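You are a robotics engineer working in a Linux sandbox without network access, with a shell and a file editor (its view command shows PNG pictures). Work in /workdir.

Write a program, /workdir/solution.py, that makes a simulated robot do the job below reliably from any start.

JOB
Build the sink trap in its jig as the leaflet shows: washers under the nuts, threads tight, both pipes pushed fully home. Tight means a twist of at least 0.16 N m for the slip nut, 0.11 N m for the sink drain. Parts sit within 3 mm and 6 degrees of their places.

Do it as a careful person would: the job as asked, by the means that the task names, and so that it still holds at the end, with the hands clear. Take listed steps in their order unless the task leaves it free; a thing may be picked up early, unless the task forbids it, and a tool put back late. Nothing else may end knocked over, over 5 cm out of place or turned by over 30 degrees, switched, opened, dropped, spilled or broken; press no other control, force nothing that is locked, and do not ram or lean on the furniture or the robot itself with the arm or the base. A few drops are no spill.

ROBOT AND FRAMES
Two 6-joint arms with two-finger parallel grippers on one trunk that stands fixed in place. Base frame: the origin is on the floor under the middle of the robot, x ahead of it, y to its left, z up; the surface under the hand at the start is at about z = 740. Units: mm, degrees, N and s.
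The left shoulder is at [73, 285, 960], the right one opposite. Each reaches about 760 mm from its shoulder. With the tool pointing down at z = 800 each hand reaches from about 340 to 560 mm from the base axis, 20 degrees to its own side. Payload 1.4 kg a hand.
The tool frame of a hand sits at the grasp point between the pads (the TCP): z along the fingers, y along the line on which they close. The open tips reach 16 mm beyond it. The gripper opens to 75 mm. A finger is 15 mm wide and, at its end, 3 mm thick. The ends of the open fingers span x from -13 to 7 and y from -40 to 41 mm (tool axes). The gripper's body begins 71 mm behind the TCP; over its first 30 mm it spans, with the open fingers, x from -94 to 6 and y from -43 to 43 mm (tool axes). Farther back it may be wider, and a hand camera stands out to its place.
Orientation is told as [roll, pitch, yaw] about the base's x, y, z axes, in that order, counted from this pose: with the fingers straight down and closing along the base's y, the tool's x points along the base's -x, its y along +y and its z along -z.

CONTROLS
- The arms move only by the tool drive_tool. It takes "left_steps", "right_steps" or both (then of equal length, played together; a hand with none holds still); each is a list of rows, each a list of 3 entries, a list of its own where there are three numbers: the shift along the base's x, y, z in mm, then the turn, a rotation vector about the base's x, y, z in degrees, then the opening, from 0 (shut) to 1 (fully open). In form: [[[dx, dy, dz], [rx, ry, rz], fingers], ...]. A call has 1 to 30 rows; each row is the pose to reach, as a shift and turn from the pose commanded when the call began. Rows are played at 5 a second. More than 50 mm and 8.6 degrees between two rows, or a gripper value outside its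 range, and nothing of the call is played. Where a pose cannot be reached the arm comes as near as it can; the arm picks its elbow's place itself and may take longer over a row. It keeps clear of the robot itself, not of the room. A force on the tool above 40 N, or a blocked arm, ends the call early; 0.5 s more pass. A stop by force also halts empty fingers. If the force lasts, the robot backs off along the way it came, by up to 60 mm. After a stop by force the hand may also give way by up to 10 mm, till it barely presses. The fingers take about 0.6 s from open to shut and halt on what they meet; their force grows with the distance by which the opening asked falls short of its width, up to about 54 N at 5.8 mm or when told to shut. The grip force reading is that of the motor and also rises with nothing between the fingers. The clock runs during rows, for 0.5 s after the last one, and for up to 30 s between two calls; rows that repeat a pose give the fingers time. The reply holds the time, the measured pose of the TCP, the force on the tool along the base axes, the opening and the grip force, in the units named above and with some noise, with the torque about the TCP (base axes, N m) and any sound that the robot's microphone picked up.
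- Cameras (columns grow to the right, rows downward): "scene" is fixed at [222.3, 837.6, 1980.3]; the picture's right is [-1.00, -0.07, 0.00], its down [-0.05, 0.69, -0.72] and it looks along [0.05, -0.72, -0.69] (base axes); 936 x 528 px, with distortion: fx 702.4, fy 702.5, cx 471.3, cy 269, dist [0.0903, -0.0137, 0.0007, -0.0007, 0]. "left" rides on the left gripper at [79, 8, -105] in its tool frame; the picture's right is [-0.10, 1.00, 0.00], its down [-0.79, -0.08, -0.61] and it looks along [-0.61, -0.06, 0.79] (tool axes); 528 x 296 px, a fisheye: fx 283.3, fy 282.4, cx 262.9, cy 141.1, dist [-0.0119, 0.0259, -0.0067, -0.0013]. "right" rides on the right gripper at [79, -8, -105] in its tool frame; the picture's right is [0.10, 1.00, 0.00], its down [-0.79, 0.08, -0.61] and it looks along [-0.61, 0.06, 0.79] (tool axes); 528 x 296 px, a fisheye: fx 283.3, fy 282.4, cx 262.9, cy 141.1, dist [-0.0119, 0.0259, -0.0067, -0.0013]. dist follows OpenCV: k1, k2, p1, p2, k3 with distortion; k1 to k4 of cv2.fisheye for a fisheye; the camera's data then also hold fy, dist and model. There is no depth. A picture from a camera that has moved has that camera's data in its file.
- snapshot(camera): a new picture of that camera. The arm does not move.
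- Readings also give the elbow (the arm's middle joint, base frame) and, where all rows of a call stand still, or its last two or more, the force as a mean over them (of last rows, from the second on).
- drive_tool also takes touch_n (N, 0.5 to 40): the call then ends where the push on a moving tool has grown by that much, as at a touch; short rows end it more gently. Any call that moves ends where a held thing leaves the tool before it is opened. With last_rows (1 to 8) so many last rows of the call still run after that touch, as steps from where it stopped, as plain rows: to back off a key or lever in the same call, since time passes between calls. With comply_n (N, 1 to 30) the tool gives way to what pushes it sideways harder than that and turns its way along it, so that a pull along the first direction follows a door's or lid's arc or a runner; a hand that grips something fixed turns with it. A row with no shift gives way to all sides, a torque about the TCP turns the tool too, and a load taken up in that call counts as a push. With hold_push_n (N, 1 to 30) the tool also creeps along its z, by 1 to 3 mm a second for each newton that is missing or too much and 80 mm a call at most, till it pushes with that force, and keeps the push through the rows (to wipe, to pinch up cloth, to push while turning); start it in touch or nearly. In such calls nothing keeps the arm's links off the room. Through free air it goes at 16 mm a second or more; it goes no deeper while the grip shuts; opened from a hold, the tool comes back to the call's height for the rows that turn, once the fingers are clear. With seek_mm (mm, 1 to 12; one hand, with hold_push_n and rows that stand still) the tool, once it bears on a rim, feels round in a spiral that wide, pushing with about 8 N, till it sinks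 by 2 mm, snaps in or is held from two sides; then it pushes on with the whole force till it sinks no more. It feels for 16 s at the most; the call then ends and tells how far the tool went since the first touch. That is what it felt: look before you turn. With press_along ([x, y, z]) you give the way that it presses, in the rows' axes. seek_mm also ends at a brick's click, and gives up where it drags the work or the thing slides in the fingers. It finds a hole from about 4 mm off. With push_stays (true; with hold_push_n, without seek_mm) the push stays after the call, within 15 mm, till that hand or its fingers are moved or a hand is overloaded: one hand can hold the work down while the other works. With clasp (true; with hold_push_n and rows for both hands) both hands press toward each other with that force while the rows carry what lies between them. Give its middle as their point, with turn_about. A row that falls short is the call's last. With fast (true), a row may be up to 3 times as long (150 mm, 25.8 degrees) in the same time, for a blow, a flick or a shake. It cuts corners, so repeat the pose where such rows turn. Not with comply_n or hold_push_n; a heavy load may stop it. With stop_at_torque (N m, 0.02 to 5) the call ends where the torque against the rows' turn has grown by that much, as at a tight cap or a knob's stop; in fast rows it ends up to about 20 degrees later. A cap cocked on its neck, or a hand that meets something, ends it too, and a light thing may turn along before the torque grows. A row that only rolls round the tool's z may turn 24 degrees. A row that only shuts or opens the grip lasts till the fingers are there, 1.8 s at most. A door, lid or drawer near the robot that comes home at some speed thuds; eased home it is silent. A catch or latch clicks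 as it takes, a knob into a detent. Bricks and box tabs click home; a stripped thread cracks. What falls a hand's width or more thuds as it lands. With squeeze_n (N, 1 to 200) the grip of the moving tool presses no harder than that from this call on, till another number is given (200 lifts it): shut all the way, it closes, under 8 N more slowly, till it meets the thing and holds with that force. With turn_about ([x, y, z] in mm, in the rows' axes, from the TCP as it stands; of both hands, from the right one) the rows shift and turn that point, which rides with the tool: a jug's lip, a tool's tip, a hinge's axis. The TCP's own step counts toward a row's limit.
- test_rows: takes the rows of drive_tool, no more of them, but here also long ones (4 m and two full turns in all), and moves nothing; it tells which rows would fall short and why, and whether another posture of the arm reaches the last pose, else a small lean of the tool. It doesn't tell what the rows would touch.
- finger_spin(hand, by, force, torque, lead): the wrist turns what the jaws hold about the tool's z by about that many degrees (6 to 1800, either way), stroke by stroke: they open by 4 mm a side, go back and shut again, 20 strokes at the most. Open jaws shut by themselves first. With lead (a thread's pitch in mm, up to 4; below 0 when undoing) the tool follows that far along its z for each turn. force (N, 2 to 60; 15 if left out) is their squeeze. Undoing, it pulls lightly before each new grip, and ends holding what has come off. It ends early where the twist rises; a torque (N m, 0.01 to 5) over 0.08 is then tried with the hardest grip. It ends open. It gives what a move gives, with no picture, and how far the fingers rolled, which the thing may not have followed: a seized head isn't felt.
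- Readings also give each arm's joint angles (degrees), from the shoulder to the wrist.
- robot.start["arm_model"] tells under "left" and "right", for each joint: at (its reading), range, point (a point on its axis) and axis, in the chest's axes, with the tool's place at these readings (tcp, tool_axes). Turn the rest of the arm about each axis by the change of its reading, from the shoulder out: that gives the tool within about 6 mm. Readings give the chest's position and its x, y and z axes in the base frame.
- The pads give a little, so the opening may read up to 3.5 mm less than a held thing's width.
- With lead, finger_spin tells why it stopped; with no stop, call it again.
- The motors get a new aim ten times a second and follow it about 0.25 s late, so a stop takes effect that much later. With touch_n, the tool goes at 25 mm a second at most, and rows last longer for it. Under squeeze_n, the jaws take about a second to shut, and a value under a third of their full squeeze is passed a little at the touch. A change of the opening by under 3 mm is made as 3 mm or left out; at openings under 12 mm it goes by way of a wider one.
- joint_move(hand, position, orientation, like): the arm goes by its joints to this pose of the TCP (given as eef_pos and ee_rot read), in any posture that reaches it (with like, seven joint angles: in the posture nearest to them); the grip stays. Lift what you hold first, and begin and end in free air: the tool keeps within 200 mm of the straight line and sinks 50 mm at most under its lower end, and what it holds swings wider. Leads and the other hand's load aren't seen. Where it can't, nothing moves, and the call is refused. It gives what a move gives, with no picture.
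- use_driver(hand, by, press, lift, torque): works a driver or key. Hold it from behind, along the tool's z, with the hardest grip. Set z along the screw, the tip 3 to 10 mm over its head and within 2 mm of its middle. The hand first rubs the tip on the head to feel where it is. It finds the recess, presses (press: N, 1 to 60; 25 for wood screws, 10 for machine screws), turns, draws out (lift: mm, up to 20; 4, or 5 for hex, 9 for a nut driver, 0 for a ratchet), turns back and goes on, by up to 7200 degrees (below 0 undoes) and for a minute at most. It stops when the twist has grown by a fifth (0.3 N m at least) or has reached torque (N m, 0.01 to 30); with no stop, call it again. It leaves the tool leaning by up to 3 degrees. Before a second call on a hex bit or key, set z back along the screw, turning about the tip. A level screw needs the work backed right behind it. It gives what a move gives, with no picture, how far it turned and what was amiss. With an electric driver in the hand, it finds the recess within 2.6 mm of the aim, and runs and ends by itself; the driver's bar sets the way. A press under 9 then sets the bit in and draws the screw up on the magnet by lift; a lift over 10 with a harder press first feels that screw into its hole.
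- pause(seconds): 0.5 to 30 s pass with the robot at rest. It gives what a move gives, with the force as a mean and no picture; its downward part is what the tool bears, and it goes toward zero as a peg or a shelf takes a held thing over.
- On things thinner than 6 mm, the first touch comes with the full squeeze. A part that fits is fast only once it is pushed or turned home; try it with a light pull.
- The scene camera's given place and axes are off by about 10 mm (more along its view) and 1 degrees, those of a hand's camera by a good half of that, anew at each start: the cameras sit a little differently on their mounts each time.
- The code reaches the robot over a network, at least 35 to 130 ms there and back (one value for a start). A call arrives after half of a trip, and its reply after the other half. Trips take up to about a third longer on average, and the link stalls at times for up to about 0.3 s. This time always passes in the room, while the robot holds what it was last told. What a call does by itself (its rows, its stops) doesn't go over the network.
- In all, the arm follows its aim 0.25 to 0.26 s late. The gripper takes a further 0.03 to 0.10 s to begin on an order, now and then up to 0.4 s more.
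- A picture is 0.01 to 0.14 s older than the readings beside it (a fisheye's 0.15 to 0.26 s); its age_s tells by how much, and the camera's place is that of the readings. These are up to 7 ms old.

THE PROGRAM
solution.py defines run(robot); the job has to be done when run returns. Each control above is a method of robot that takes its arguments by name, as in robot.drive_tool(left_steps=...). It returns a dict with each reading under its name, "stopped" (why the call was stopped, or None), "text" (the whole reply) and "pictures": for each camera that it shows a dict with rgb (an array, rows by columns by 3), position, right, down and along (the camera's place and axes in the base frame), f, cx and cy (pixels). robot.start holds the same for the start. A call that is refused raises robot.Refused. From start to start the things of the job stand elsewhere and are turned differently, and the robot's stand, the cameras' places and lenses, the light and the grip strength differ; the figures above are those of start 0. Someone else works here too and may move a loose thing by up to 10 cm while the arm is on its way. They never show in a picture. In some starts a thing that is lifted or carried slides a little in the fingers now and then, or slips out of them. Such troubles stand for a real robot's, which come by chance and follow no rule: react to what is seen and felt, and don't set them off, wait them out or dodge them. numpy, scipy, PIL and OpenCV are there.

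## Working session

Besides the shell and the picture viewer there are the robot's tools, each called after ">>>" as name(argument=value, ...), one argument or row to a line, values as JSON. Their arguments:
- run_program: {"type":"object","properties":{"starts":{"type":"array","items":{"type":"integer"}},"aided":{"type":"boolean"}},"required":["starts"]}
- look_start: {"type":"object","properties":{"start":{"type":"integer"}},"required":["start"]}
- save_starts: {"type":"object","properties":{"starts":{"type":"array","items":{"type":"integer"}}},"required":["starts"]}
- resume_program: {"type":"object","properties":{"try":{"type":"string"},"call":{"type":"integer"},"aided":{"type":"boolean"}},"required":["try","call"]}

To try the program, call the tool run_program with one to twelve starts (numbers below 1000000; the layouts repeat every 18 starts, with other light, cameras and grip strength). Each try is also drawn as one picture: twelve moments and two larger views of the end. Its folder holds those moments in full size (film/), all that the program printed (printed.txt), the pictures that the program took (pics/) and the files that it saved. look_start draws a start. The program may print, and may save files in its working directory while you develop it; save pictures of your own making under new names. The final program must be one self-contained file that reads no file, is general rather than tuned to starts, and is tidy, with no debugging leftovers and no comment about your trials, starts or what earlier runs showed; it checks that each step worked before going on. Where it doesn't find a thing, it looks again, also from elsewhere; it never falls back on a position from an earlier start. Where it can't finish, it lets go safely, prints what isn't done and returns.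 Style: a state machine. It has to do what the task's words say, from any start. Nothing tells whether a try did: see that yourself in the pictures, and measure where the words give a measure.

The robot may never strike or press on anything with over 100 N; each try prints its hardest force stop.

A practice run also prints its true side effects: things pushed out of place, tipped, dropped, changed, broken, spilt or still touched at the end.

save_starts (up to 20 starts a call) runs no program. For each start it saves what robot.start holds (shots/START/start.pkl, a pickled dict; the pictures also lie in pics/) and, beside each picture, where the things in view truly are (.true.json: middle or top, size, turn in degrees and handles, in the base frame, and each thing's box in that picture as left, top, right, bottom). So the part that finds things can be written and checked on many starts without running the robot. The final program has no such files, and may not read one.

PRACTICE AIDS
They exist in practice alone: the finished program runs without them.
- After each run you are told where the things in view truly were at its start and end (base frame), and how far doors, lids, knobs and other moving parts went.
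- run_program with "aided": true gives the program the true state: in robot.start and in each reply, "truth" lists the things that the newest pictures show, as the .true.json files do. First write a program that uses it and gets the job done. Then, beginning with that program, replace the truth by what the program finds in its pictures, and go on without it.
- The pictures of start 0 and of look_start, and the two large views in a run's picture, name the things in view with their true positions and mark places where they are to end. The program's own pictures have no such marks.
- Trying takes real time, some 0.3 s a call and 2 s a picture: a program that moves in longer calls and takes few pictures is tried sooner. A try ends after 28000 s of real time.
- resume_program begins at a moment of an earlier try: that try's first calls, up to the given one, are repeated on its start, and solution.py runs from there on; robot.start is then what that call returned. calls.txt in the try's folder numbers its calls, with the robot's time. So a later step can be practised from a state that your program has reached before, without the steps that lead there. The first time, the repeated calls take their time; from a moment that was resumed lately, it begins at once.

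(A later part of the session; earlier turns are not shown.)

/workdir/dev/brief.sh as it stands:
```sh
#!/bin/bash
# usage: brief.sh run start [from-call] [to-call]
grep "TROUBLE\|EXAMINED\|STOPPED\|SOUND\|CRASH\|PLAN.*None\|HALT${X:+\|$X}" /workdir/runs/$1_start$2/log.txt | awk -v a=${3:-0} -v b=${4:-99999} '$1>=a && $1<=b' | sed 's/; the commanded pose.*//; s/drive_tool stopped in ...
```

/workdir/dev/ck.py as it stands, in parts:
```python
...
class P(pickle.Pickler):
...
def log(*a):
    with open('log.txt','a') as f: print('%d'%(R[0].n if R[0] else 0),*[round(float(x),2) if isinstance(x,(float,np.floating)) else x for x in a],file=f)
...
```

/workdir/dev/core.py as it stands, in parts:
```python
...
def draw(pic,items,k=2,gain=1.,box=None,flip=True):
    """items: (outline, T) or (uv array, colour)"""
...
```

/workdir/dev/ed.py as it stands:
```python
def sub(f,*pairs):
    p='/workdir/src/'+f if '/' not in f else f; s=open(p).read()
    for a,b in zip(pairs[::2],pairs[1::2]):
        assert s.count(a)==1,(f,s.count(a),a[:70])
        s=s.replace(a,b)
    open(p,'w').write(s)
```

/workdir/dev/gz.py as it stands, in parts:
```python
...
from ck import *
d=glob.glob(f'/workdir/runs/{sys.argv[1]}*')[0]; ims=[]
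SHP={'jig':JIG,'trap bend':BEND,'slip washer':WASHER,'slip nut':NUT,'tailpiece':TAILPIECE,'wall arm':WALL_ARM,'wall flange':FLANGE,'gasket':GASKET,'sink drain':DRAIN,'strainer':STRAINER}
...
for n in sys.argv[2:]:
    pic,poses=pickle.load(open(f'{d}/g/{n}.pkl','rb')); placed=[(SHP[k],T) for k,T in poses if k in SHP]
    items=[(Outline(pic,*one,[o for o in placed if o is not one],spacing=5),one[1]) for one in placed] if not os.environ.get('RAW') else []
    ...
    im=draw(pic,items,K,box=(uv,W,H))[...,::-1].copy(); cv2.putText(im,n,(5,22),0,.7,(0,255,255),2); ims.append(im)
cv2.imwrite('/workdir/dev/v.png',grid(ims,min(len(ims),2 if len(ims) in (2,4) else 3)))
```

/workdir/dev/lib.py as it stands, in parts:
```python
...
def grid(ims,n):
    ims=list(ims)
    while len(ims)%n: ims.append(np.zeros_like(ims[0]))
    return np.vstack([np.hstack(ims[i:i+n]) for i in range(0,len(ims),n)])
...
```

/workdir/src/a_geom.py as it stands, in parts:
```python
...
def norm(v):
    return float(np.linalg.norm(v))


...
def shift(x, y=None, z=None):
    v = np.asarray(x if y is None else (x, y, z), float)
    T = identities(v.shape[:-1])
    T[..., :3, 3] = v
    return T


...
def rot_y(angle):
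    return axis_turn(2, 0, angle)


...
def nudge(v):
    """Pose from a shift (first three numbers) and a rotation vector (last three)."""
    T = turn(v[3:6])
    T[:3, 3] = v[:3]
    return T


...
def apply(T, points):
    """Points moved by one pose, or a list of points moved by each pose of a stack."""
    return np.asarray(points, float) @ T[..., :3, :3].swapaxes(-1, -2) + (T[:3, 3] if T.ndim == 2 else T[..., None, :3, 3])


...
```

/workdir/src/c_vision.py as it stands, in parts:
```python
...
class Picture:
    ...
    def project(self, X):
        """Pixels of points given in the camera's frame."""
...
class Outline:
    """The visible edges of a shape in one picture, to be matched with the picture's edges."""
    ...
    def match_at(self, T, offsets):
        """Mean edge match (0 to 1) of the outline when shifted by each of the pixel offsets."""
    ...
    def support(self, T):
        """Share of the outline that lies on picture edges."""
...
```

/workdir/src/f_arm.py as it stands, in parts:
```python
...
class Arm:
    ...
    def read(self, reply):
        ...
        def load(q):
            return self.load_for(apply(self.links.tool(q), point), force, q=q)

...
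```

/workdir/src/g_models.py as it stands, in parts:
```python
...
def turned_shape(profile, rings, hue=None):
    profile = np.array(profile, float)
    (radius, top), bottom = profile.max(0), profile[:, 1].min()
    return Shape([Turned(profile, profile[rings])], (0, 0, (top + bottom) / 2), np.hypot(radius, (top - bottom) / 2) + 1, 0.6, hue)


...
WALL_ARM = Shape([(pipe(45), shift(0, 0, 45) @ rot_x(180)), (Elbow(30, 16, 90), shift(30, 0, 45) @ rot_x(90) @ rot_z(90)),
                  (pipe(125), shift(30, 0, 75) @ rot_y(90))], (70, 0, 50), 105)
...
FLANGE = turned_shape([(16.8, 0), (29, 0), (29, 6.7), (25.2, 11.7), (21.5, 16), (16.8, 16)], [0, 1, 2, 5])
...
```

```bash
cd /workdir; for s in 35 37 38 39 30 31 40; do echo == $s; W=100 dev/brief.sh 065 $s | awk '/wall arm/{f=1} f||/!!/' | tail -34; done
```

```text
== 35
843 EX wall arm -0.7 0.2 1.1 arm 300 -492 877 y-136 t1
860 !! the fingers did not close on the wall flange
964 EX wall flange 0.1 1.0 0.3 flange 264 -531 898 y144 t86
976 STOPPED row 1 (right hand): the force on the tool passed its limit at 40 N (the readings are fro
1014 EX gasket 2.0 1.4 1.4 gasket 403 -393 938 y-87 t4
1142 EX sink drain -0.2 0.1 0.1 drain 403 -393 949 y-98 t4
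1206 EX strainer 1.6 2.0 1.2 strainer 402 -394 972 y167 t4
1212 EX trap bend 0.6 0.6 4.2 bend 379 -414 817 y-135 t4
1238 EX trap bend 0.6 0.1 0.9 bend 378 -414 817 y-134 t1
1245 EX wall flange 1.6 1.0 0.8 flange 266 -527 906 y137 t89
1270 EX wall flange 1.0 1.3 0.4 flange 266 -528 907 y137 t89
1276 EX trap bend 0.4 0.3 1.3 bend 378 -414 817 y-135 t1
1281 EX wall flange 1.0 1.4 0.5 flange 266 -528 907 y137 t89
== 37
420 !! the hand was stopped while turning the nut
762 EX wall arm -0.3 0.1 2.2 arm 510 -136 878 y-91 t2
842 EX wall flange -1.6 0.8 0.7 flange 512 -192 898 y-176 t86
872 EX wall flange 1.2 1.1 2.1 flange 512 -190 898 y-175 t86
927 EX gasket 0.5 0.8 1.0 gasket 514 6 939 y-44 t4
1115 EX sink drain 0.4 0.0 0.0 drain 506 26 943 y166 t5
1170 EX strainer 1.2 1.9 1.0 strainer 505 27 967 y40 t5
1175 EX trap bend -0.1 0.9 4.8 bend 510 -25 817 y-90 t5
1202 EX trap bend -0.1 0.9 1.0 bend 510 -25 817 y-90 t1
1210 EX wall flange 3.0 1.2 0.3 flange 507 -182 910 y179 t90
1233 EX wall flange 0.7 1.2 0.8 flange 507 -184 910 y179 t90
1239 EX trap bend -0.3 0.9 1.2 bend 510 -25 817 y-90 t1
1245 EX wall flange 1.4 1.1 0.6 flange 507 -184 910 y179 t90
1269 EX wall flange 1.0 0.7 4.0 flange 507 -185 910 y179 t90
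1275 EX trap bend -0.3 1.1 1.3 bend 510 -25 817 y-90 t1
1280 EX wall flange -0.1 1.2 1.9 flange 507 -185 910 y179 t90
== 38
259 !! the washer did not sit right
815 EX wall arm 0.2 0.4 3.8 arm 511 -37 876 y-91 t2
922 EX wall flange -15.2 0.5 3.6 flange 509 -107 896 y175 t86
957 EX wall flange -0.8 0.2 3.0 flange 508 -92 897 y175 t86
1030 EX gasket 0.1 0.9 0.7 gasket 514 107 939 y-66 t4
1178 EX sink drain -0.0 0.1 0.2 drain 507 110 948 y79 t2
1248 EX strainer 0.5 0.9 1.9 strainer 505 109 972 y-168 t3
1254 EX trap bend 0.5 0.5 2.8 bend 510 75 817 y-90 t3
1298 EX trap bend 0.2 0.2 1.2 bend 510 75 817 y-90 t2
1304 EX wall flange 0.5 0.3 2.0 flange 508 -87 903 y179 t89
== 39
281 !! the washer did not sit right
718 !! the wall arm is not where it should be
904 STOPPED row 5 (right hand): the arm was blocked (hand on something outside)
905 STOPPED row 8 (right hand): the arm was blocked (hand on something outside)
906 STOPPED row 7 (right hand): the arm was blocked (hand on something outside)
908 !! the wall arm does not go home
917 EX wall arm -1.0 0.9 1.5 arm 507 -90 871 y-92 t5
940 SOUND heard snap
969 EX wall arm -0.4 0.2 1.0 arm 510 -87 876 y-90 t2
1013 STOPPED row 7 (right hand): the held thing left the tool
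1013 SOUND heard thud
1013 !! the right arm was stopped on its way
1145 EX wall flange 3.2 0.7 0.8 flange 512 -135 904 y-177 t89
1171 EX wall flange 0.7 0.6 2.9 flange 512 -141 897 y-170 t86
1237 EX gasket 0.8 0.9 1.4 gasket 514 57 939 y-88 t4
1381 EX sink drain 0.2 0.0 0.3 drain 506 63 947 y-162 t2
1443 EX strainer -2.2 2.2 4.3 strainer 506 63 971 y-34 t1
1449 EX trap bend 0.3 0.5 1.5 bend 510 25 817 y-90 t1
1454 EX wall flange -1.1 1.0 0.2 flange 506 -137 906 y-179 t89
== 30
784 EX wall arm -0.6 0.2 2.1 arm 511 -136 878 y-88 t1
859 EX wall flange 1.6 3.1 1.8 flange 518 -189 897 y5 t86
876 EX wall flange 2.1 1.7 4.8 flange 518 -189 897 y5 t86
898 EX wall flange -1.1 0.8 1.9 flange 517 -192 897 y8 t86
959 EX gasket 0.2 0.8 0.3 gasket 512 7 939 y-63 t4
1116 EX sink drain 0.1 0.0 0.1 drain 506 22 944 y-129 t3
1266 EX strainer 0.3 4.3 7.4 strainer 505 21 969 y61 t3
1277 !! the strainer did not sit right
1309 EX strainer 1.2 1.0 2.1 strainer 505 21 969 y33 t3
1315 EX trap bend 0.2 0.7 2.9 bend 510 -25 817 y-90 t3
1351 EX trap bend -0.1 0.8 0.9 bend 510 -25 817 y-90 t1
1357 EX wall flange 4.6 0.7 1.9 flange 512 -182 909 y1 t90
1393 EX wall flange 1.6 0.1 2.0 flange 511 -183 909 y3 t90
1411 EX wall flange 1.2 0.7 1.6 flange 510 -185 909 y2 t90
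1427 EX wall flange 0.9 0.7 2.1 flange 510 -185 909 y2 t90
1432 EX trap bend -0.0 0.7 1.4 bend 510 -25 817 y-90 t1
1443 EX wall flange 8.7 0.8 2.3 flange 510 -185 909 y2 t90
1457 HALT
== 31
792 EX wall arm -0.5 0.2 1.5 arm 508 -236 878 y-91 t1
880 SOUND heard thud
895 !! the wall flange is not in the trap
1008 !! there is no free way for the right arm
1102 EX wall flange -10.0 1.7 14.7 flange 487 -289 919 y-15 t93
1138 EX wall flange -4.3 1.2 4.0 flange 486 -281 919 y-11 t93
1170 EX wall flange 1.6 0.8 0.6 flange 487 -277 919 y-11 t93
1192 EX wall flange 0.3 0.1 2.5 flange 481 -275 918 y-12 t92
1256 EX gasket 0.4 0.6 1.3 gasket 507 -77 933 y-48 t4
1424 EX sink drain -0.1 0.0 0.1 drain 506 -77 944 y-150 t4
1494 EX strainer 1.7 3.0 3.1 strainer 506 -76 968 y-6 t4
1507 !! the strainer did not sit right
1548 EX strainer 0.7 0.8 1.9 strainer 505 -76 968 y19 t4
1554 EX trap bend 0.2 0.9 3.8 bend 509 -125 817 y-90 t4
1580 EX trap bend 0.5 0.6 1.4 bend 510 -125 817 y-90 t1
1591 EX wall flange 6.9 0.1 2.3 flange 483 -270 909 y-13 t90
1610 HALT
== 40
275 !! the washer did not sit right
385 !! the washer was not found
467 !! the washer did not sit right
1056 EX wall arm -0.2 0.1 1.4 arm 507 -37 875 y-91 t2
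1106 STOPPED row 13 (right hand): the held thing left the tool
1106 SOUND heard thud
1106 !! the right arm was stopped on its way
1259 EX wall flange 0.9 1.7 3.7 flange 508 -91 897 y-175 t86
1278 STOPPED row 10 (right hand): the held thing left the tool
1278 SOUND heard thud, thud
1278 !! the right arm was stopped on its way
1332 STOPPED row 10 (left hand): the arm was blocked
1332 !! the left arm was stopped on its way
1333 PLAN gasket None
1333 !! the gasket is not where it should be
1428 PLAN gasket None
1428 !! the gasket is not where it should be
1493 PLAN gasket None
1493 !! the gasket is not where it should be
1577 PLAN gasket None
1577 !! the gasket is not where it should be
1577 HALT
```

```bash
cd /workdir; for s in 35 37 38 39 30 40; do echo == $s; awk '/STATE bring wall flange/{f=1} /STATE examine wall flange/{f=0} /STATE recover/{f=0} f' runs/065_start$s/log.txt | grep -v "#gauge\|STATE" | sed 's/depth //; s/ F \[[^]]*\]//; s/advance 0/adv/; s/  */ /g' | awk '{ if ($2=="adv") {printf "%s ", $3} else {print "\n" $0} }' | grep -v '^$' | cut -c1-130; done
```

```text
== 35
927 look -59.4 side 2.1 tilt 1.8 roll 1.2
927 hook -1.0 [-0.58 0.59 0.56] [13.16 12.79] [-2.9 26.46]
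933 look -53.8 side 1.8 tilt 11.2 roll 1.1
936 look -51.3 side 0.6 tilt 11.2 roll 1.2
-47.5 -43.8 -40.4 
941 look -30.8 side 2.6 tilt 0.8 roll 2.1
-26.4 -21.8 -17.6 -14.9 
946 look -14.2 side 3.3 tilt 2.8 roll 2.9
-9.7 -8.2 -5.5 -3.6 -1.1 
952 look 0.5 side 4.0 tilt 2.6 roll 4.1
953 look 0.6 side 4.3 tilt 2.6 roll 4.1
959 released 0.62 [-0.1 -1.7 0. 1. -0.9 -0. ] flange 264 -531 898 y144 t86
== 37
806 look -55.7 side 1.8 tilt 0.9 roll 1.5
806 hook -1.0 [-0.54 0.02 0.84] [14.6 14.35] [-5.85 27.12]
808 look -51.5 side 0.5 tilt 11.2 roll 1.3
-47.6 -46.1 -43.0 
813 look -29.5 side 3.8 tilt 2.0 roll 2.5
-27.1 -24.5 -22.2 -20.9 -19.2 -15.7 -15.0 
821 look -16.1 side 4.3 tilt 1.7 roll 3.1
-14.1 -11.9 -11.1 -9.6 -7.2 -3.1 -1.2 
829 look -1.8 side 5.1 tilt 1.5 roll 3.7
830 look -2.2 side 6.1 tilt 1.5 roll 3.8
836 released 0.64 [ 0.2 -0.5 -2.1 0.3 0.5 0. ] flange 512 -192 898 y-176 t86
== 38
864 look -56.3 side 4.1 tilt 1.3 roll 0.9
865 look -54.3 side 8.4 tilt 1.5 roll 2.2
865 hook -1.0 [ 0.94 -0.03 0.33] [16.77 15.83] [13.44 14.42]
869 look -48.8 side 4.0 tilt 17.7 roll 1.8
874 look -50.4 side 1.0 tilt 10.4 roll 1.6
-48.9 -47.9 -45.0 -43.7 -42.7 
881 look -30.9 side 1.5 tilt 0.8 roll 1.5
-28.9 -27.7 -24.8 -23.0 -22.3 -21.3 -20.7 -20.2 -19.5 -19.3 -19.2 -19.8 
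894 look -21.0 side 1.2 tilt 3.7 roll 1.2
-20.7 -22.2 -19.4 -18.2 -16.4 -16.5 -15.7 -16.2 -14.6 -15.8 -15.9 -15.5 
907 look -16.0 side 0.5 tilt 2.6 roll 0.9
908 look -16.5 side 0.3 tilt 1.2 roll 0.9
914 released 0.86 [ -0.1 -0.8 -17.5 2. -0.1 0. ] flange 509 -107 896 y175 t86
== 39
1013 STOPPED drive_tool stopped in row 7 (right hand): the held thing left the tool; the commanded pose is now the measured one
1013 SOUND heard thud
1013 TROUBLE the right arm was stopped on its way
1110 look -58.7 side 5.4 tilt 0.1 roll 2.5
1110 hook -1.0 [-0.91 -0.01 0.42] [15.83 15.81] [15.99 28.11]
1114 look -53.7 side 0.9 tilt 11.9 roll 2.4
1117 look -49.3 side 0.7 tilt 11.9 roll 2.4
-46.1 -43.2 -42.6 
1122 look -32.4 side 4.5 tilt 1.5 roll 1.2
-28.9 -24.4 -20.6 -16.8 -12.4 
1128 look -11.6 side 3.7 tilt 1.1 roll 1.8
-6.9 -2.2 0.5 
1132 look 1.5 side 4.5 tilt 1.4 roll 2.0
1133 look 1.5 side 4.9 tilt 1.5 roll 2.0
1139 released 0.67 [ 3.3 2.2 1.3 -1.4 1.1 -0. ] flange 512 -135 904 y-177 t89
== 30
823 look -57.1 side 1.6 tilt 0.3 roll 1.9
823 hook -1.0 [-0.54 -0.03 0.84] [13.41 13.4 ] [11.4 32.55]
825 look -55.5 side 1.8 tilt 12.0 roll 1.8
828 look -50.1 side 0.6 tilt 11.5 roll 1.6
-47.8 -44.7 -41.9 
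833 look -26.0 side 5.3 tilt 2.7 roll 3.9
-23.5 -21.1 -18.0 -15.3 
838 look -15.6 side 3.5 tilt 2.2 roll 4.3
-12.5 -10.2 -7.1 -5.1 -3.2 -0.1 
845 look -0.2 side 3.8 tilt 2.6 roll 4.5
846 look -0.2 side 4.0 tilt 2.7 roll 4.5
852 released 0.58 [ 2.1 -2.6 1.1 -3.3 -2.2 -0. ] flange 518 -189 897 y5 t86
== 40
1106 STOPPED drive_tool stopped in row 13 (right hand): the held thing left the tool; the commanded pose is now the measured one
1106 SOUND heard thud
1106 TROUBLE the right arm was stopped on its way
1221 look -56.1 side 6.1 tilt 0.8 roll 2.4
1221 hook -1.0 [-0.96 0.03 0.27] [16.06 16.06] [22.75 22.35]
1224 look -53.1 side 1.3 tilt 12.3 roll 2.4
1229 look -49.4 side 0.9 tilt 12.7 roll 2.7
-43.4 -39.6 
1233 look -33.0 side 1.9 tilt 0.1 roll 2.5
-30.9 -27.5 -25.2 -23.1 -19.2 -16.5 -14.1 
1241 look -14.9 side 0.5 tilt 0.7 roll 2.4
-13.1 -9.7 -4.4 0.2 
1246 look -0.1 side 2.0 tilt 1.0 roll 2.5
1247 look -0.3 side 2.5 tilt 0.8 roll 2.5
1253 released 0.59 [ 1.3 1.4 0.6 3.9 -0.8 -0. ] flange 508 -91 897 y-175 t86
```

```bash
cd /workdir; cat src/g_models.py src/d_hand.py
```

```text
# ---------------------------------------------------------------- the jig and the parts
# Each part's frame has z up as it is assembled, and its origin at its lowest point.

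TABLE, NEUTRAL, WOOD, BROWN, BLUE, RED, UNKNOWN = range(7)
WHITE, CHROME = 7, 8  # two kinds of NEUTRAL


def rectangle(x0, x1, y0, y1, z):
    return [(x0, y0, z), (x1, y0, z), (x1, y1, z), (x0, y1, z), (x0, y0, z)]


def jig_shape():
    """The jig, with x from SINK to WALL and its labels toward -y."""
    plate, wall, cheek = 10.1, 85.8, 76.5
    solids, lines = [Box((-110, -60, 0), (110, 60, plate))], [rectangle(-110, 110, -60, 60, z) for z in (0, plate)]
    for s in (-1, 1):
        solids += [Box((s * 58.1, -32, plate), (s * 78.2, 32, wall - 1.7)), Box((s * 61, -32, plate), (s * 78.2, 32, wall))]
        lines += [rectangle(s * 19.8, s * 60.6, -53, -38.1, plate), rectangle(s * 61, s * 78.2, -32, 32, wall),
                  [(s * 78.2, -32, plate), (s * 78.2, 32, plate)]]
        for u in (-1, 1):
            solids.append(Box((s * 31.15, u * 17.9, plate), (s * 78.2, u * 32, cheek - 1.7)))
            lines += [[(s * 78.2, u * 32, wall), (s * 78.2, u * 32, plate), (s * 31.15, u * 32, plate),
                       (s * 31.15, u * 32, cheek), (s * 58.1, u * 32, cheek)],
                      [(s * 31.15, u * 32, plate), (s * 31.15, u * 17.9, plate), (s * 31.15, u * 17.9, cheek - 2.9)],
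                      [(s * 31.15, u * 32, cheek), (s * 31.15, u * 20.8, cheek)]]
    return Shape(solids + [Lines(*lines)], (0, 0, 30), 130, 1.5)


def turned_shape(profile, rings, hue=None):
    profile = np.array(profile, float)
    (radius, top), bottom = profile.max(0), profile[:, 1].min()
    return Shape([Turned(profile, profile[rings])], (0, 0, (top + bottom) / 2), np.hypot(radius, (top - bottom) / 2) + 1, 0.6, hue)


def bend_leg(length):
    profile = [(14, 0), (17.5, 0), (17.5, length - 30), (21.5, length - 28), (21.5, length), (20, length),
               (20, length - 3), (16.2, length - 3.1), (16.2, length - 26), (14, length - 26)]
    return Turned(profile, profile[3:6])


def pipe(length):
    return Turned([(14, 0), (16, 0), (16, length), (14, length)], [(16, length), (14, length)])


JIG = jig_shape()
BEND = Shape([(Elbow(40, 17.5, 180), shift(0, 0, 57.5) @ rot_x(-90)), (bend_leg(72.5), shift(-40, 0, 57.5)),
              (bend_leg(52.5), shift(40, 0, 57.5))], (0, 0, 70), 90)
WALL_ARM = Shape([(pipe(45), shift(0, 0, 45) @ rot_x(180)), (Elbow(30, 16, 90), shift(30, 0, 45) @ rot_x(90) @ rot_z(90)),
                  (pipe(125), shift(30, 0, 75) @ rot_y(90))], (70, 0, 50), 105)
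TAILPIECE = turned_shape([(14, 0), (16, 0), (16, 73.5), (16, 85), (14, 85)], [0, 1, 2, 3, 4])
NUT = turned_shape([(22, 0), (25.5, 0), (25.5, 18), (24.5, 20), (16.85, 20), (16.85, 16.6), (22, 16.6)], [0, 1, 3, 4, 5])
DRAIN = turned_shape([(16.5, 0), (20, 0), (20, 37), (29, 37), (29, 39), (18, 39), (16.5, 36.5)], [0, 1, 3, 4, 5])
FLANGE = turned_shape([(16.8, 0), (29, 0), (29, 6.7), (25.2, 11.7), (21.5, 16), (16.8, 16)], [0, 1, 2, 5])
WASHER = turned_shape([(16.5, 0), (18.1, 0), (19, 9.8), (16.5, 9.8)], [0, 1, 2, 3], BLUE)
GASKET = turned_shape([(10.6, 0), (13, 0), (13, 7.3), (16, 7.3), (16, 9.8), (10.6, 9.8)], [0, 1, 3, 4, 5], RED)
STRAINER = turned_shape([(0, 0), (16.5, 0), (16.5, 12), (21, 12), (21, 13.5), (3, 13.5), (3, 21), (6.3, 21), (6.3, 31.5),
                         (4.3, 33.5), (0, 33.5)], [1, 4, 7, 9])
BOARD = Shape([Box((-110, -67.5, 0), (110, 67.5, 14)), Lines(*[rectangle(-110, 110, -67.5, 67.5, z) for z in (0, 14)])],
              (0, 0, 7), 130, 1.5)
PEG_TOPS = np.array([(x, -35, 22.0) for x in (-75, -5, 65)])
PEGS = Shape([(Turned([(0, 14), (r, 14), (r, top), (0, top)], []), shift(x, y, 0))
              for x, y, r, top in ((-75, -35, 17, 22), (-5, -35, 17, 22), (65, -35, 14, 22), (65, -35, 9, 25), (-75, 30, 13, 34))],
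             (0, 0, 20), 110)
LEAFLET = Shape([(Box((-225, 0, 0), (225, 150, 340)), rot_x(-30))], (0, 150, 110), 300, 3.0)
LEAFLET_FACE = apply(rot_x(-33), [(-222, 0, 0), (222, 0, 0), (222, 0, 340), (-222, 0, 340)])
JIG_LABELS = [np.array(rectangle(s * 17, s * 64, -56, -35, 10)[:4], float) for s in (-1, 1)]


# ---------------------------------------------------------------- the gripper
# Finger points are (x, u, z) in the tool's frame, with u counted outward from the pad.

FULL_OPENING = 75.0
FINGER_TIP = [(-17.6, 0.5, 1.9), (-4.4, 0.1, 14.5), (7.4, 0.5, 16.0), (6.5, 3.0, 14.5), (6.65, 7.65, -12.5)]
FINGER_EDGES = {-1: [(-46.6, 1.9, -35.6)] + FINGER_TIP + [(6.4, 23.7, -50.1), (3.8, 25.7, -63.0)],
                1: [(-55.2, 1.8, -46.2)] + FINGER_TIP + [(7.1, 24.7, -55.1), (6.8, 25.0, -62.0)]}
SLIDER_EDGES = ([(7.25, -8.0, -64.9), (7.25, -33.0, -64.9)], [(3.3, -35.3, -65.1), (1.5, -35.3, -71.7)])
FINGER_BALLS = np.array([  # x, u, z, radius
    (5.3, 1.6, 14.3, 1.7), (1.0, 1.6, 14.0, 1.7), (-3.2, 1.6, 13.3, 1.7),
    (4.8, 2.1, 9.5, 2.2), (-1.5, 2.1, 9.0, 2.2), (-7.5, 2.1, 8.0, 2.2),
    (4.3, 2.7, 3.0, 2.7), (-5.0, 2.7, 2.5, 2.7), (-14.0, 2.7, 1.5, 2.7),
    (3.6, 3.5, -5.0, 3.5), (-8.0, 3.5, -5.0, 3.5), (-19.0, 3.5, -5.5, 3.5),
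    (2.5, 4.6, -15.0, 4.7), (-11.0, 4.6, -15.0, 4.7), (-25.0, 4.6, -15.0, 4.7),
    (0.5, 7.0, -27.0, 7.5), (-16.0, 7.0, -27.0, 7.5), (-32.0, 7.0, -27.0, 7.5),
    (-2.0, 10.5, -41.0, 10.5), (-21.0, 10.5, -41.0, 10.5), (-40.0, 10.5, -41.0, 10.5),
    (-3.0, 14.0, -57.0, 14.0), (-29.0, 14.0, -57.0, 14.0), (-55.0, 14.0, -57.0, 14.0), (-78.0, 13.0, -68.0, 15.0)])
BODY_BALLS = np.array([(x, y, -78.0, 17.0) for x in (-82, -56, -30, -4) for y in (-32, -11, 11, 32)]
                      + [(-44, 0, -105, 36), (-44, 0, -135, 36), (15, 0, -118, 15), (42, 0, -118, 14), (62, 0, -116, 14)])


def finger_points(points, side, finger, opening):
    P = np.array(points, float)
    P[..., 1] = side * finger * (P[..., 1] + opening / 2)
    return P


def nominal_seat(side):
    """The hand camera's pose in the tool's frame, as designed."""
    return shift(79, -8 * side, -105) @ rot_z(90 - 5.6 * side) @ rot_x(-37.75)


def finger_shape(side, opening):
    lines = [finger_points(FINGER_EDGES[finger], side, finger, opening) for finger in (-1, 1)]
    lines += [finger_points(edge, side, -1, opening) for edge in SLIDER_EDGES]
    return Shape([Lines(*map(list, lines))], (0, 0, -20), 1.0)


def hand_blocks(side, opening):
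    """Corners of convex blocks that cover what the hand's own camera sees of it."""
    blocks = [[(x, y, z) for x in (-94, 9) for y in (-47, 47) for z in (-71, -100)],
              finger_points([(x, u, z) for x in (-15, 7.5) for u in (-35.5, 25) for z in (-64.8, -80)], side, -1, opening),
              finger_points([(x, u, z) for x in (-94, -70) for u in (-35.5, 25) for z in (-64.8, -80)], side, 1, opening)]
    for finger, edge in FINGER_EDGES.items():
        blocks.append(finger_points(FINGER_TIP, side, finger, opening))
        upper = edge[:2] + edge[5:] + [(-70, 2, -63), (-70, 25, -63), (7, 25, -72), (7, 3, -63)]
        blocks.append(finger_points(upper, side, finger, opening))
    return [np.array(block, float) for block in blocks]


@functools.lru_cache(maxsize=200)
def hand_balls(side, opening):
    """Balls (x, y, z, radius) that cover the gripper and its camera."""
    fingers = [finger_points(FINGER_BALLS, side, finger, opening) for finger in (-1, 1)]
    return np.vstack(fingers + [BODY_BALLS, [(83, -8 * side, -110, 24)]])
```

```bash
cd /workdir; awk '$1>=1351 && $1<=1443' runs/065_start30/log.txt | grep -B1 "#watched" | grep -v '^--' | sed 's/washer 0.00\/[0-9]* //g; s/nut [0-9.]*\/[0-9]* //g; s/tailpiece [0-9.]*\/[0-9]* //; s/gasket.*strainer [0-9.]*\/[0-9]*//; s/drift.*//; s/  */ /g' | cut -c1-120; sed -n '/def aim_at/,/^    def /p;/def best_view/,/^    def /p;/def look_at/,/^    def /p' src/m_bench.py
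```

```text
1351 #gauge r jig 0.96/385 bend 0.97/185 arm 0.51/43 flange 0.43/49 
1351 #watched 2 [-0.1 0.1 0.1 0.9 0.2 -0.2]
1355 #gauge r jig 0.87/256 bend 0.96/110 arm 0.88/147 flange 0.53/92 
1355 #watched 1 [ 0.2 -0.6 3.6 -0.5 -0.9 -0. ]
1357 #gauge r jig 0.93/438 bend 0.99/68 arm 0.94/150 flange 0.47/120 
1357 #watched 2 [ 0.2 -0.7 4.6 -0.9 -1.7 0. ]
1391 #gauge r jig 0.90/336 bend 0.98/96 arm 0.86/141 flange 0.65/103 
1391 #watched 1 [ 0.6 0.6 1.6 0.6 -1.1 -0. ]
1393 #gauge r jig 0.96/384 bend 0.88/49 arm 0.92/138 flange 0.61/129 
1393 #watched 2 [-0.1 -0.1 1.6 1.8 -0.8 0. ]
1408 #gauge r jig 0.88/279 bend 0.94/84 arm 0.93/137 flange 0.63/95 
1408 #watched 1 [ 0.6 0.8 0.2 0.1 -1. 0. ]
1411 #gauge r jig 0.86/145 bend 0.99/103 arm 0.83/151 flange 0.63/104 
1411 #watched 2 [0. 0.7 1.2 1.6 0.4 0. ]
1425 #gauge r jig 0.85/166 bend 0.95/86 arm 0.88/145 flange 0.52/73 
1425 #watched 1 [-0.6 0.2 2.1 -0.3 -1.4 -0. ]
1427 #gauge r jig 1.00/8 bend 0.00/0 arm 0.98/118 flange 0.57/114 
1427 #watched 2 [-0.6 -0.3 0.9 -1.5 -1.4 0. ]
1430 #gauge r jig 0.96/427 bend 0.90/135 arm 0.92/134 flange 0.53/96 
1430 #watched 1 [ 0.1 0.8 0.1 1.5 0.4 -0. ]
1432 #gauge r jig 0.92/473 bend 0.99/118 arm 0.92/63 flange 1.00/13 
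1432 #watched 2 [-0.1 0.7 0. 1.4 0.2 -0.1]
1435 #gauge r jig 0.85/268 bend 0.98/95 arm 0.81/142 flange 0.70/89 
1435 #watched 1 [-0.8 -0.1 8.1 -1.5 -2.6 0. ]
1438 #gauge r jig 1.00/10 bend 0.00/0 arm 0.88/148 flange 0.40/110 
1438 #watched 1 [-0.8 -0.1 8.1 -1.6 -2.5 0. ]
1441 #gauge r jig 0.95/367 bend 0.80/35 arm 0.94/138 flange 0.40/124 
1441 #watched 1 [-0.8 -0. 8.6 -1.4 -2.5 -0. ]
1443 #gauge r jig 0.91/322 bend 0.96/122 arm 0.81/146 flange 0.70/103 
1443 #watched 2 [-0.8 -0. 8.7 -1.8 -1.4 0. ]
    def best_view(self, arm, Q, costs, target):
        """The cheapest of the viewpoints that has room and a free line of sight, with its cost."""
        for batch in np.array_split(np.argsort(costs), len(costs) // 40 + 1):
            for i in batch[self.room(arm, Q[batch], True) > ROOMY + 8] if len(batch) else ():
                eye = (arm.links.tool(Q[i]) @ arm.seat)[:3, 3]
                sight = np.linspace(target + 35 * unit(eye - target), eye, 40)
                if all(thing.distance(sight).min() > 9 for thing in self.things() if norm(thing.middle - target) > 30):
                    return costs[i], arm, Q[i]
        return np.inf, arm, None

    def aim_at(self, target, seen=(), near=170.0, square_to=(0, 0, 0)):
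    def aim_at(self, target, seen=(), near=170.0, square_to=(0, 0, 0)):
        """Bring a camera close to a point, away from the camera places `seen`. Returns its arm, or None."""
        options = []
        for arm in self.arms:
            Q, ranges = viewpoints(arm, target, near, near + 280, 8, self.chance)
            sides = unit((arm.links.tool(Q) @ arm.seat)[:, :3, 3] - target)
            costs = ranges + 0.1 * travel(arm.q, Q) + 150 * np.maximum(0.6 - sides[:, 2], 0) + 300 * np.abs(sides @ square_to)
            for eye in seen:
                costs += 500 * np.maximum(0.55 - np.linalg.norm(sides - unit(eye - target), axis=1), 0)
            options.append(self.best_view(arm, Q, costs, target) if arm.held is None else (np.inf, arm, None))
        _, arm, q = min(options, key=lambda option: option[0])
        if q is None:
            return None
        self.park(arm.other)
        self.go(arm, q)
        return arm

    def look_at(self, target, times, known=(), near=170.0):
    def look_at(self, target, times, known=(), near=170.0):
        """Take close pictures of a point, from other sides than the known ones, till there are so many."""
        taken = []
        for _ in range(times - len(known)):
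            arm = self.aim_at(target, [picture.pose[:3, 3] for picture in [*known, *taken]], near)
            if arm:
                taken.append(self.look(arm))
        return taken

    def sweep(self, look, offset=0.0):
```

```bash
cd /workdir/dev; cat > gf.py <<'E'
"""zoom on the flange: gf.py RUN n..."""
from ck import *
d=glob.glob(f'/workdir/runs/{sys.argv[1]}*')[0]; ims=[]
SHP={'wall arm':WALL_ARM,'wall flange':FLANGE}
for n in sys.argv[2:]:
    pic,poses=pickle.load(open(f'{d}/g/{n}.pkl','rb')); placed=[(SHP[k],T) for k,T in poses if k in SHP]
    items=[(Outline(pic,*one,[o for o in placed if o is not one],spacing=5),one[1]) for one in placed] if not os.environ.get('RAW') else []
    uv=pic.project(apply(placed[-1][1],[0,0,0]))
    im=draw(pic,items,3,box=(uv,130,110))[...,::-1].copy(); cv2.putText(im,n,(5,22),0,.7,(0,255,255),2); ims.append(im)
cv2.imwrite('/workdir/dev/v.png',grid(ims,3))
E
python gf.py 065_start30 1425 1427 1435 1438 1441 1443
```

```text
(no output)
```

View /workdir/dev/v.png

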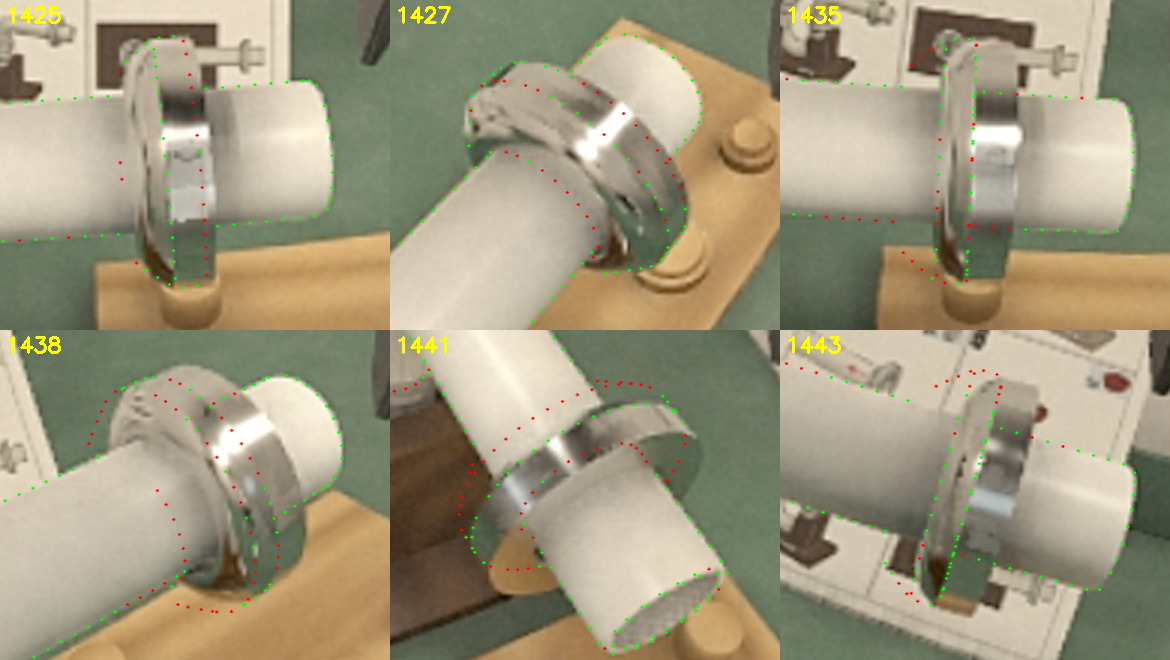

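```bash
cd /workdir/dev; cat ../src/b_shapes.py | sed -n 1,110p; cat > fprof.py <<'E'
from ck import *
import itertools
data=[]
for d in sorted(glob.glob('/workdir/runs/065_start*')):
    for l in open(d+'/log.txt'):
        w=l.split()
        if len(w)>4 and w[1]=='#gauge' and 'flange' in w:
            s,c=w[w.index('flange')+1].split('/')
            if float(s)>0.55 and int(c)>90: data.append((d,int(w[0])))
print(len(data))
rng=np.random.default_rng(0); data=[data[i] for i in rng.permutation(len(data))[:110]]
pics=[]
for d,n in data:
    pic,poses=pickle.load(open(f'{d}/g/{n}.pkl','rb')); P=dict(poses)
    pics.append((pic,P['wall flange'],[(WALL_ARM,P['wall arm'])] if 'wall arm' in P else []))
def score(shape):
    out=[]
    for pic,T,others in pics:
        x=None
        for st in ((3,2),(2,)):
            U=T if x is None else T@nudge(x)
            o=Outline(pic,shape,U,others)
            x,_=fit(lambda x:[T@nudge(x)],[o],np.array([1.5,1.5,1.5,2,2,.1]),st,x)
        out.append(o.support(T@nudge(x)))
    return np.mean(out)
for h in (6.7,8,8.5,9,9.5,10,11):
    print(h,[round(score(turned_shape([(16.8,0),(29,0),(29,h),(r,16),(16.8,16)],[0,1,2,4])),3) for r in (19,21.5,23)],flush=True)
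E
python fprof.py
```

```text
# ---------------------------------------------------------------- solids
# A solid gives signed distances, points spread over its surface, and the edges that a camera
# at `eye` could see, as points with their tangents, all in its own frame.

def line_edge(a, b, step):
    a, b = np.array(a, float), np.array(b, float)
    n = max(1, int(round(norm(b - a) / step)))
    return a + (b - a) * ((np.arange(n) + 0.5) / n)[:, None], np.tile(unit(b - a), (n, 1))


def circle_edge(radius, z, step):
    a = np.linspace(0, 2 * np.pi, max(12, int(2 * np.pi * radius / step)), endpoint=False)
    c, s = np.cos(a), np.sin(a)
    return np.stack([radius * c, radius * s, z + 0 * a], 1), np.stack([-s, c, 0 * a], 1)


def join_edges(edges):
    edges = list(edges) + [(np.zeros((0, 3)), np.zeros((0, 3)))]
    return np.concatenate([e[0] for e in edges]), np.concatenate([e[1] for e in edges])


class Box:
    def __init__(self, low, high):
        low, high = np.minimum(low, high), np.maximum(low, high)
        self.middle, self.half = (low + high) / 2, (high - low) / 2

    def distance(self, P):
        d = np.abs(P - self.middle) - self.half
        x, y, z = d[..., 0], d[..., 1], d[..., 2]
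        outside = np.sqrt(np.maximum(x, 0) ** 2 + np.maximum(y, 0) ** 2 + np.maximum(z, 0) ** 2)
        return outside + np.minimum(np.maximum(np.maximum(x, y), z), 0)

    def surface(self, step):
        sides = [np.linspace(-h, h, int(2 * h / step) + 2) for h in self.half]
        P = np.stack(np.meshgrid(*sides), -1).reshape(-1, 3)
        return self.middle + P[(np.abs(P) == self.half).any(1)]

    def edges(self, eye, step):
        return join_edges([])


class Balls:
    """Rows of x, y, z and radius; only good as an obstacle."""

    def __init__(self, balls):
        self.balls = balls

    def distance(self, P):
        return (cdist(P.reshape(-1, 3), self.balls[:, :3]) - self.balls[:, 3]).min(1).reshape(P.shape[:-1])


class Lines:
    """Straight edges without a body of their own."""

    def __init__(self, *polylines):
        self.pairs = [(a, b) for line in polylines for a, b in zip(line, line[1:])]

    def distance(self, P):
        return 1e3

    def surface(self, step):
        return np.zeros((0, 3))

    def edges(self, eye, step):
        return join_edges(line_edge(a, b, step) for a, b in self.pairs)


class Turned:
    """A solid of revolution about z; the profile runs anticlockwise in (r, z)."""
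    CELL, RIM = 0.1, 12.0

    def __init__(self, profile, rings):
        self.profile, self.rings = np.array(profile, float), rings
        self.low = np.array([0.0, self.profile[:, 1].min() - self.RIM])
        self.high = self.profile.max(0) + self.RIM
        width, height = ((self.high - self.low) / self.CELL).astype(int) + 1
        whole = self.profile.copy()
        whole[whole[:, 0] == 0, 0] = -1
        mask = np.zeros((height, width), np.uint8)
        cv2.fillPoly(mask, [np.round((whole - self.low) / self.CELL).astype(np.int32)], 1)
        self.field = self.CELL * (cv2.distanceTransform(1 - mask, cv2.DIST_L2, 5)
                                  - cv2.distanceTransform(mask, cv2.DIST_L2, 5))

    def distance(self, P):
        r, z = np.hypot(P[..., 0], P[..., 1]), P[..., 2]
        rc, zc = np.minimum(r, self.high[0] - self.CELL), np.clip(z, self.low[1], self.high[1] - self.CELL)
        d = self.field[((zc - self.low[1]) / self.CELL + 0.5).astype(int), (rc / self.CELL + 0.5).astype(int)]
        return d + np.hypot(r - rc, z - zc)

    def surface(self, step):
        rings = [np.linspace(a, b, int(norm(b - a) / step) + 1, endpoint=False)
                 for a, b in zip(self.profile, np.roll(self.profile, -1, 0))]
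        return np.vstack([circle_edge(r, z, step)[0] for r, z in np.vstack(rings)])

    def edges(self, eye, step):
        edges = [circle_edge(r, z, step) for r, z in self.rings]
        away, facing = np.hypot(eye[0], eye[1]) + 1e-9, np.arctan2(eye[1], eye[0])
        for (r0, z0), (r1, z1) in zip(self.profile, np.roll(self.profile, -1, 0)):
            if z1 - z0 < 1.0:
                continue
            cosine = (r0 - (r1 - r0) / (z1 - z0) * (z0 - eye[2])) / away
            if abs(cosine) < 1:
                for a in (facing - np.arccos(cosine), facing + np.arccos(cosine)):
                    c, s = np.cos(a), np.sin(a)
                    edges.append(line_edge((r0 * c, r0 * s, z0), (r1 * c, r1 * s, z1), step))
        return join_edges(edges)


407
6.7 [np.float64(0.663), np.float64(0.673), np.float64(0.673)]
8 [np.float64(0.725), np.float64(0.732), np.float64(0.73)]
8.5 [np.float64(0.761), np.float64(0.765), np.float64(0.767)]
9 [np.float64(0.772), np.float64(0.775), np.float64(0.775)]
9.5 [np.float64(0.76), np.float64(0.755), np.float64(0.755)]
10 [np.float64(0.729), np.float64(0.728), np.float64(0.721)]
11 [np.float64(0.673), np.float64(0.671), np.float64(0.664)]
```

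```bash
cd /workdir/dev; cat > fprof2.py <<'E'
src=open('fprof.py').read().split('for h in')[0]; exec(src)
from multiprocessing import Pool
def shape(p,rings=(0,1,2,5)):
    return turned_shape([(p['hole'],0),(p['R'],0),(p['R'],p['h']),(p['rm'],p['zm']),(p['rt'],p['H']),(p['hole2'],p['H'])],list(rings))
P=dict(hole=16.8,R=29,h=8.8,rm=25.5,zm=13,rt=21.5,H=16,hole2=16.8)
def f(a): return score(shape(*a))
if __name__=='__main__':
  with Pool(4) as pool:
    for k,vs in (('h',(8.4,8.8,9.2)),('hole2',(16,16.8,17.6,18.4)),('hole',(16,16.8,17.6,18.4)),('rm',(24,25.5,26.5,27.5)),('rt',(18.5,20,21.5,23)),('H',(15,15.5,16,16.5)),('R',(28.5,29,29.5))):
        sc=pool.map(f,[({**P,k:v},) for v in vs]); print(k,dict(zip(vs,np.round(sc,3).tolist())),flush=True); P[k]=vs[int(np.argmax(sc))]
    print(P, pool.map(f,[(P,r) for r in ((0,1,2,4,5),(0,1,2,3,5),(0,1,2),(1,2,5),(0,1,5))]))
E
nproc; python fprof2.py
```

```text
2
407
h {8.4: 0.761, 8.8: 0.78, 9.2: 0.768}
hole2 {16: 0.774, 16.8: 0.78, 17.6: 0.787, 18.4: 0.774}
hole {16: 0.772, 16.8: 0.787, 17.6: 0.813, 18.4: 0.782}
rm {24: 0.812, 25.5: 0.813, 26.5: 0.808, 27.5: 0.807}
rt {18.5: 0.812, 20: 0.812, 21.5: 0.813, 23: 0.81}
H {15: 0.802, 15.5: 0.812, 16: 0.813, 16.5: 0.809}
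R {28.5: 0.808, 29: 0.813, 29.5: 0.787}
{'hole': 17.6, 'R': 29, 'h': 8.8, 'rm': 25.5, 'zm': 13, 'rt': 21.5, 'H': 16, 'hole2': 17.6} [np.float64(0.771119540277263), np.float64(0.7668233105660397), np.float64(0.8264064915454216), np.float64(0.8256089890829541), np.float64(0.8159264237878762)]
```

```bash
cd /workdir/dev; cat ed.py; python - <<'E'
from ed import sub
sub('g_models.py','[(16.8, 0), (29, 0), (29, 6.7), (25.2, 11.7), (21.5, 16), (16.8, 16)]','[(17.6, 0), (29, 0), (29, 8.8), (25.5, 13), (21.5, 16), (17.6, 16)]')
E
cat > f1d.py <<'E'
from ck import *
place=shift(128,0,75-1.6)@rot_y(-90)
S=np.arange(-30,25,.5)
def profile(pic,A):
    out=[]
    for s in S:
        T=A@place@shift(0,0,s); o=Outline(pic,FLANGE,T,[(WALL_ARM,A)])
        out.append(o.match_at(T,np.zeros((1,2)))[0] if o.count>20 else 0)
    return np.array(out)
for d in sorted(glob.glob('/workdir/runs/065_start*'))+sorted(glob.glob('/workdir/runs/06[34]_start*'))[:0]:
    L=[l.split() for l in open(d+'/log.txt')]; views=[]; bend=None
    for i,w in enumerate(L):
        if len(w)>3 and w[1]=='STATE': views=[]
        if len(w)>3 and w[1]=='#watched': views.append(int(w[0]))
        if len(w)>3 and w[1]=='EXAMINED' and w[3]=='bend' and bend is None: bend=np.array(w[-5:-2],float)
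        if len(w)>3 and w[1]=='EXAMINED' and w[3]=='flange':
            c=np.array(w[-5:-2],float); c+=.5*np.sign(c); b=bend+.5*np.sign(bend)
            r=np.hypot(norm(c[:2]-b[:2]),c[2]-809.2); true=-(r-np.hypot(160,97.9))*187.6/160
            ps=[]
            for n in views[-4:]:
                pic,poses=pickle.load(open(f'{d}/g/{n}.pkl','rb')); ps.append(profile(pic,dict(poses)['wall arm']))
            tot=np.mean(ps,0); k=np.argmax(tot)
            print(d[-2:],w[0],'true %.1f'%true,'old',w[4],'new %.1f (%.2f; next %.2f)'%(S[k],tot[k],tot[np.abs(S-S[k])>3].max()),[float(S[np.argmax(p)]) for p in ps],flush=True)
            views=[]
E
python f1d.py
```

```text
def sub(f,*pairs):
    p='/workdir/src/'+f if '/' not in f else f; s=open(p).read()
    for a,b in zip(pairs[::2],pairs[1::2]):
        assert s.count(a)==1,(f,s.count(a),a[:70])
        s=s.replace(a,b)
    open(p,'w').write(s)
30 859 true 1.3 old 1.6 new 2.0 (0.67; next 0.41) [1.5, 2.0]
30 876 true 1.3 old 2.1 new 2.5 (0.63; next 0.37) [2.5, 2.0]
30 898 true -1.7 old -1.1 new -1.5 (0.65; next 0.37) [-1.5, -1.0, -2.5]
30 1357 true 1.5 old 4.6 new 3.5 (0.62; next 0.39) [3.0, 3.0, 3.5, 4.0]
30 1393 true 0.5 old 1.6 new 2.0 (0.65; next 0.34) [1.5, 2.5]
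30 1411 true -1.5 old 1.2 new 1.0 (0.70; next 0.36) [1.0, 1.0]
30 1427 true -1.5 old 0.9 new 0.0 (0.65; next 0.35) [0.5, -0.5]
30 1443 true -1.5 old 8.7 new 0.5 (0.67; next 0.37) [0.0, -0.5, 1.0, 0.5]
31 1102 true -13.4 old -10.0 new -11.0 (0.58; next 0.37) [-12.0, -11.0, -10.0, -11.5]
31 1138 true -5.8 old -4.3 new -5.0 (0.62; next 0.32) [-4.5, -5.0, -5.5]
31 1170 true -1.9 old 1.6 new -0.5 (0.65; next 0.32) [-1.0, 0.0]
31 1192 true -0.3 old 0.3 new -0.5 (0.69; next 0.39) [-1.0, -0.5]
31 1591 true 10.8 old 6.9 new 12.0 (0.58; next 0.36) [12.5, 12.0, 13.5, 6.0]
35 964 true 0.9 old 0.1 new 0.5 (0.69; next 0.35) [0.5, 1.0]
35 1245 true 0.6 old 1.6 new 2.0 (0.51; next 0.29) [-30.0, 2.0, 2.0, 2.5]
35 1270 true -0.8 old 1.0 new 1.5 (0.73; next 0.34) [1.0, 1.5, 1.0]
35 1281 true -0.8 old 1.0 new 0.5 (0.64; next 0.37) [0.5, 0.0, 1.0, 1.0]
36 932 true -10.0 old -2.2 new -9.5 (0.56; next 0.35) [-9.0, -9.5, -9.5, -4.0]
36 973 true -9.8 old -9.6 new -10.0 (0.69; next 0.34) [-9.5, -9.5, -10.0, -10.5]
36 999 true -0.2 old 1.3 new 0.0 (0.60; next 0.36) [0.0, 0.0]
36 1027 true -1.0 old -1.2 new -1.0 (0.60; next 0.35) [-0.5, -1.0, -0.5, -2.5]
36 1054 true -5.6 old -4.9 new -6.0 (0.65; next 0.33) [-6.0, -6.0]
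37 842 true -2.1 old -1.6 new -2.0 (0.60; next 0.32) [-2.0, -2.0]
37 872 true -0.1 old 1.2 new 0.5 (0.71; next 0.35) [0.5, 0.0]
37 1210 true 0.8 old 3.0 new 2.5 (0.63; next 0.38) [1.5, 2.5, 2.0, 3.5]
37 1233 true -1.1 old 0.7 new 1.0 (0.71; next 0.32) [1.0, 1.0]
37 1245 true -1.1 old 1.4 new 0.5 (0.45; next 0.24) [0.5, -30.0, 0.5, 2.0]
37 1269 true -2.1 old 1.0 new 0.5 (0.70; next 0.39) [0.0, 0.5]
37 1280 true -2.1 old -0.1 new 0.5 (0.68; next 0.38) [-0.5, 0.0, 0.5, 1.0]
38 922 true -17.8 old -15.2 new -17.0 (0.64; next 0.41) [-17.0, -16.5, -18.0]
38 957 true -2.6 old -0.8 new -1.5 (0.60; next 0.35) [-1.5, -1.0, -2.0]
38 1304 true -0.9 old 0.5 new 0.5 (0.42; next 0.22) [-30.0, -1.0, 0.5, 1.0]
39 1145 true 0.6 old 3.2 new 2.0 (0.70; next 0.40) [2.0, 2.0]
39 1171 true -1.6 old 0.7 new 0.0 (0.62; next 0.34) [-0.5, 0.0]
39 1454 true -2.7 old -1.1 new -1.5 (0.62; next 0.37) [-1.5, -1.5, -1.5, 0.0]
40 1259 true -1.6 old 0.9 new 1.0 (0.57; next 0.32) [1.0, 1.0]
```

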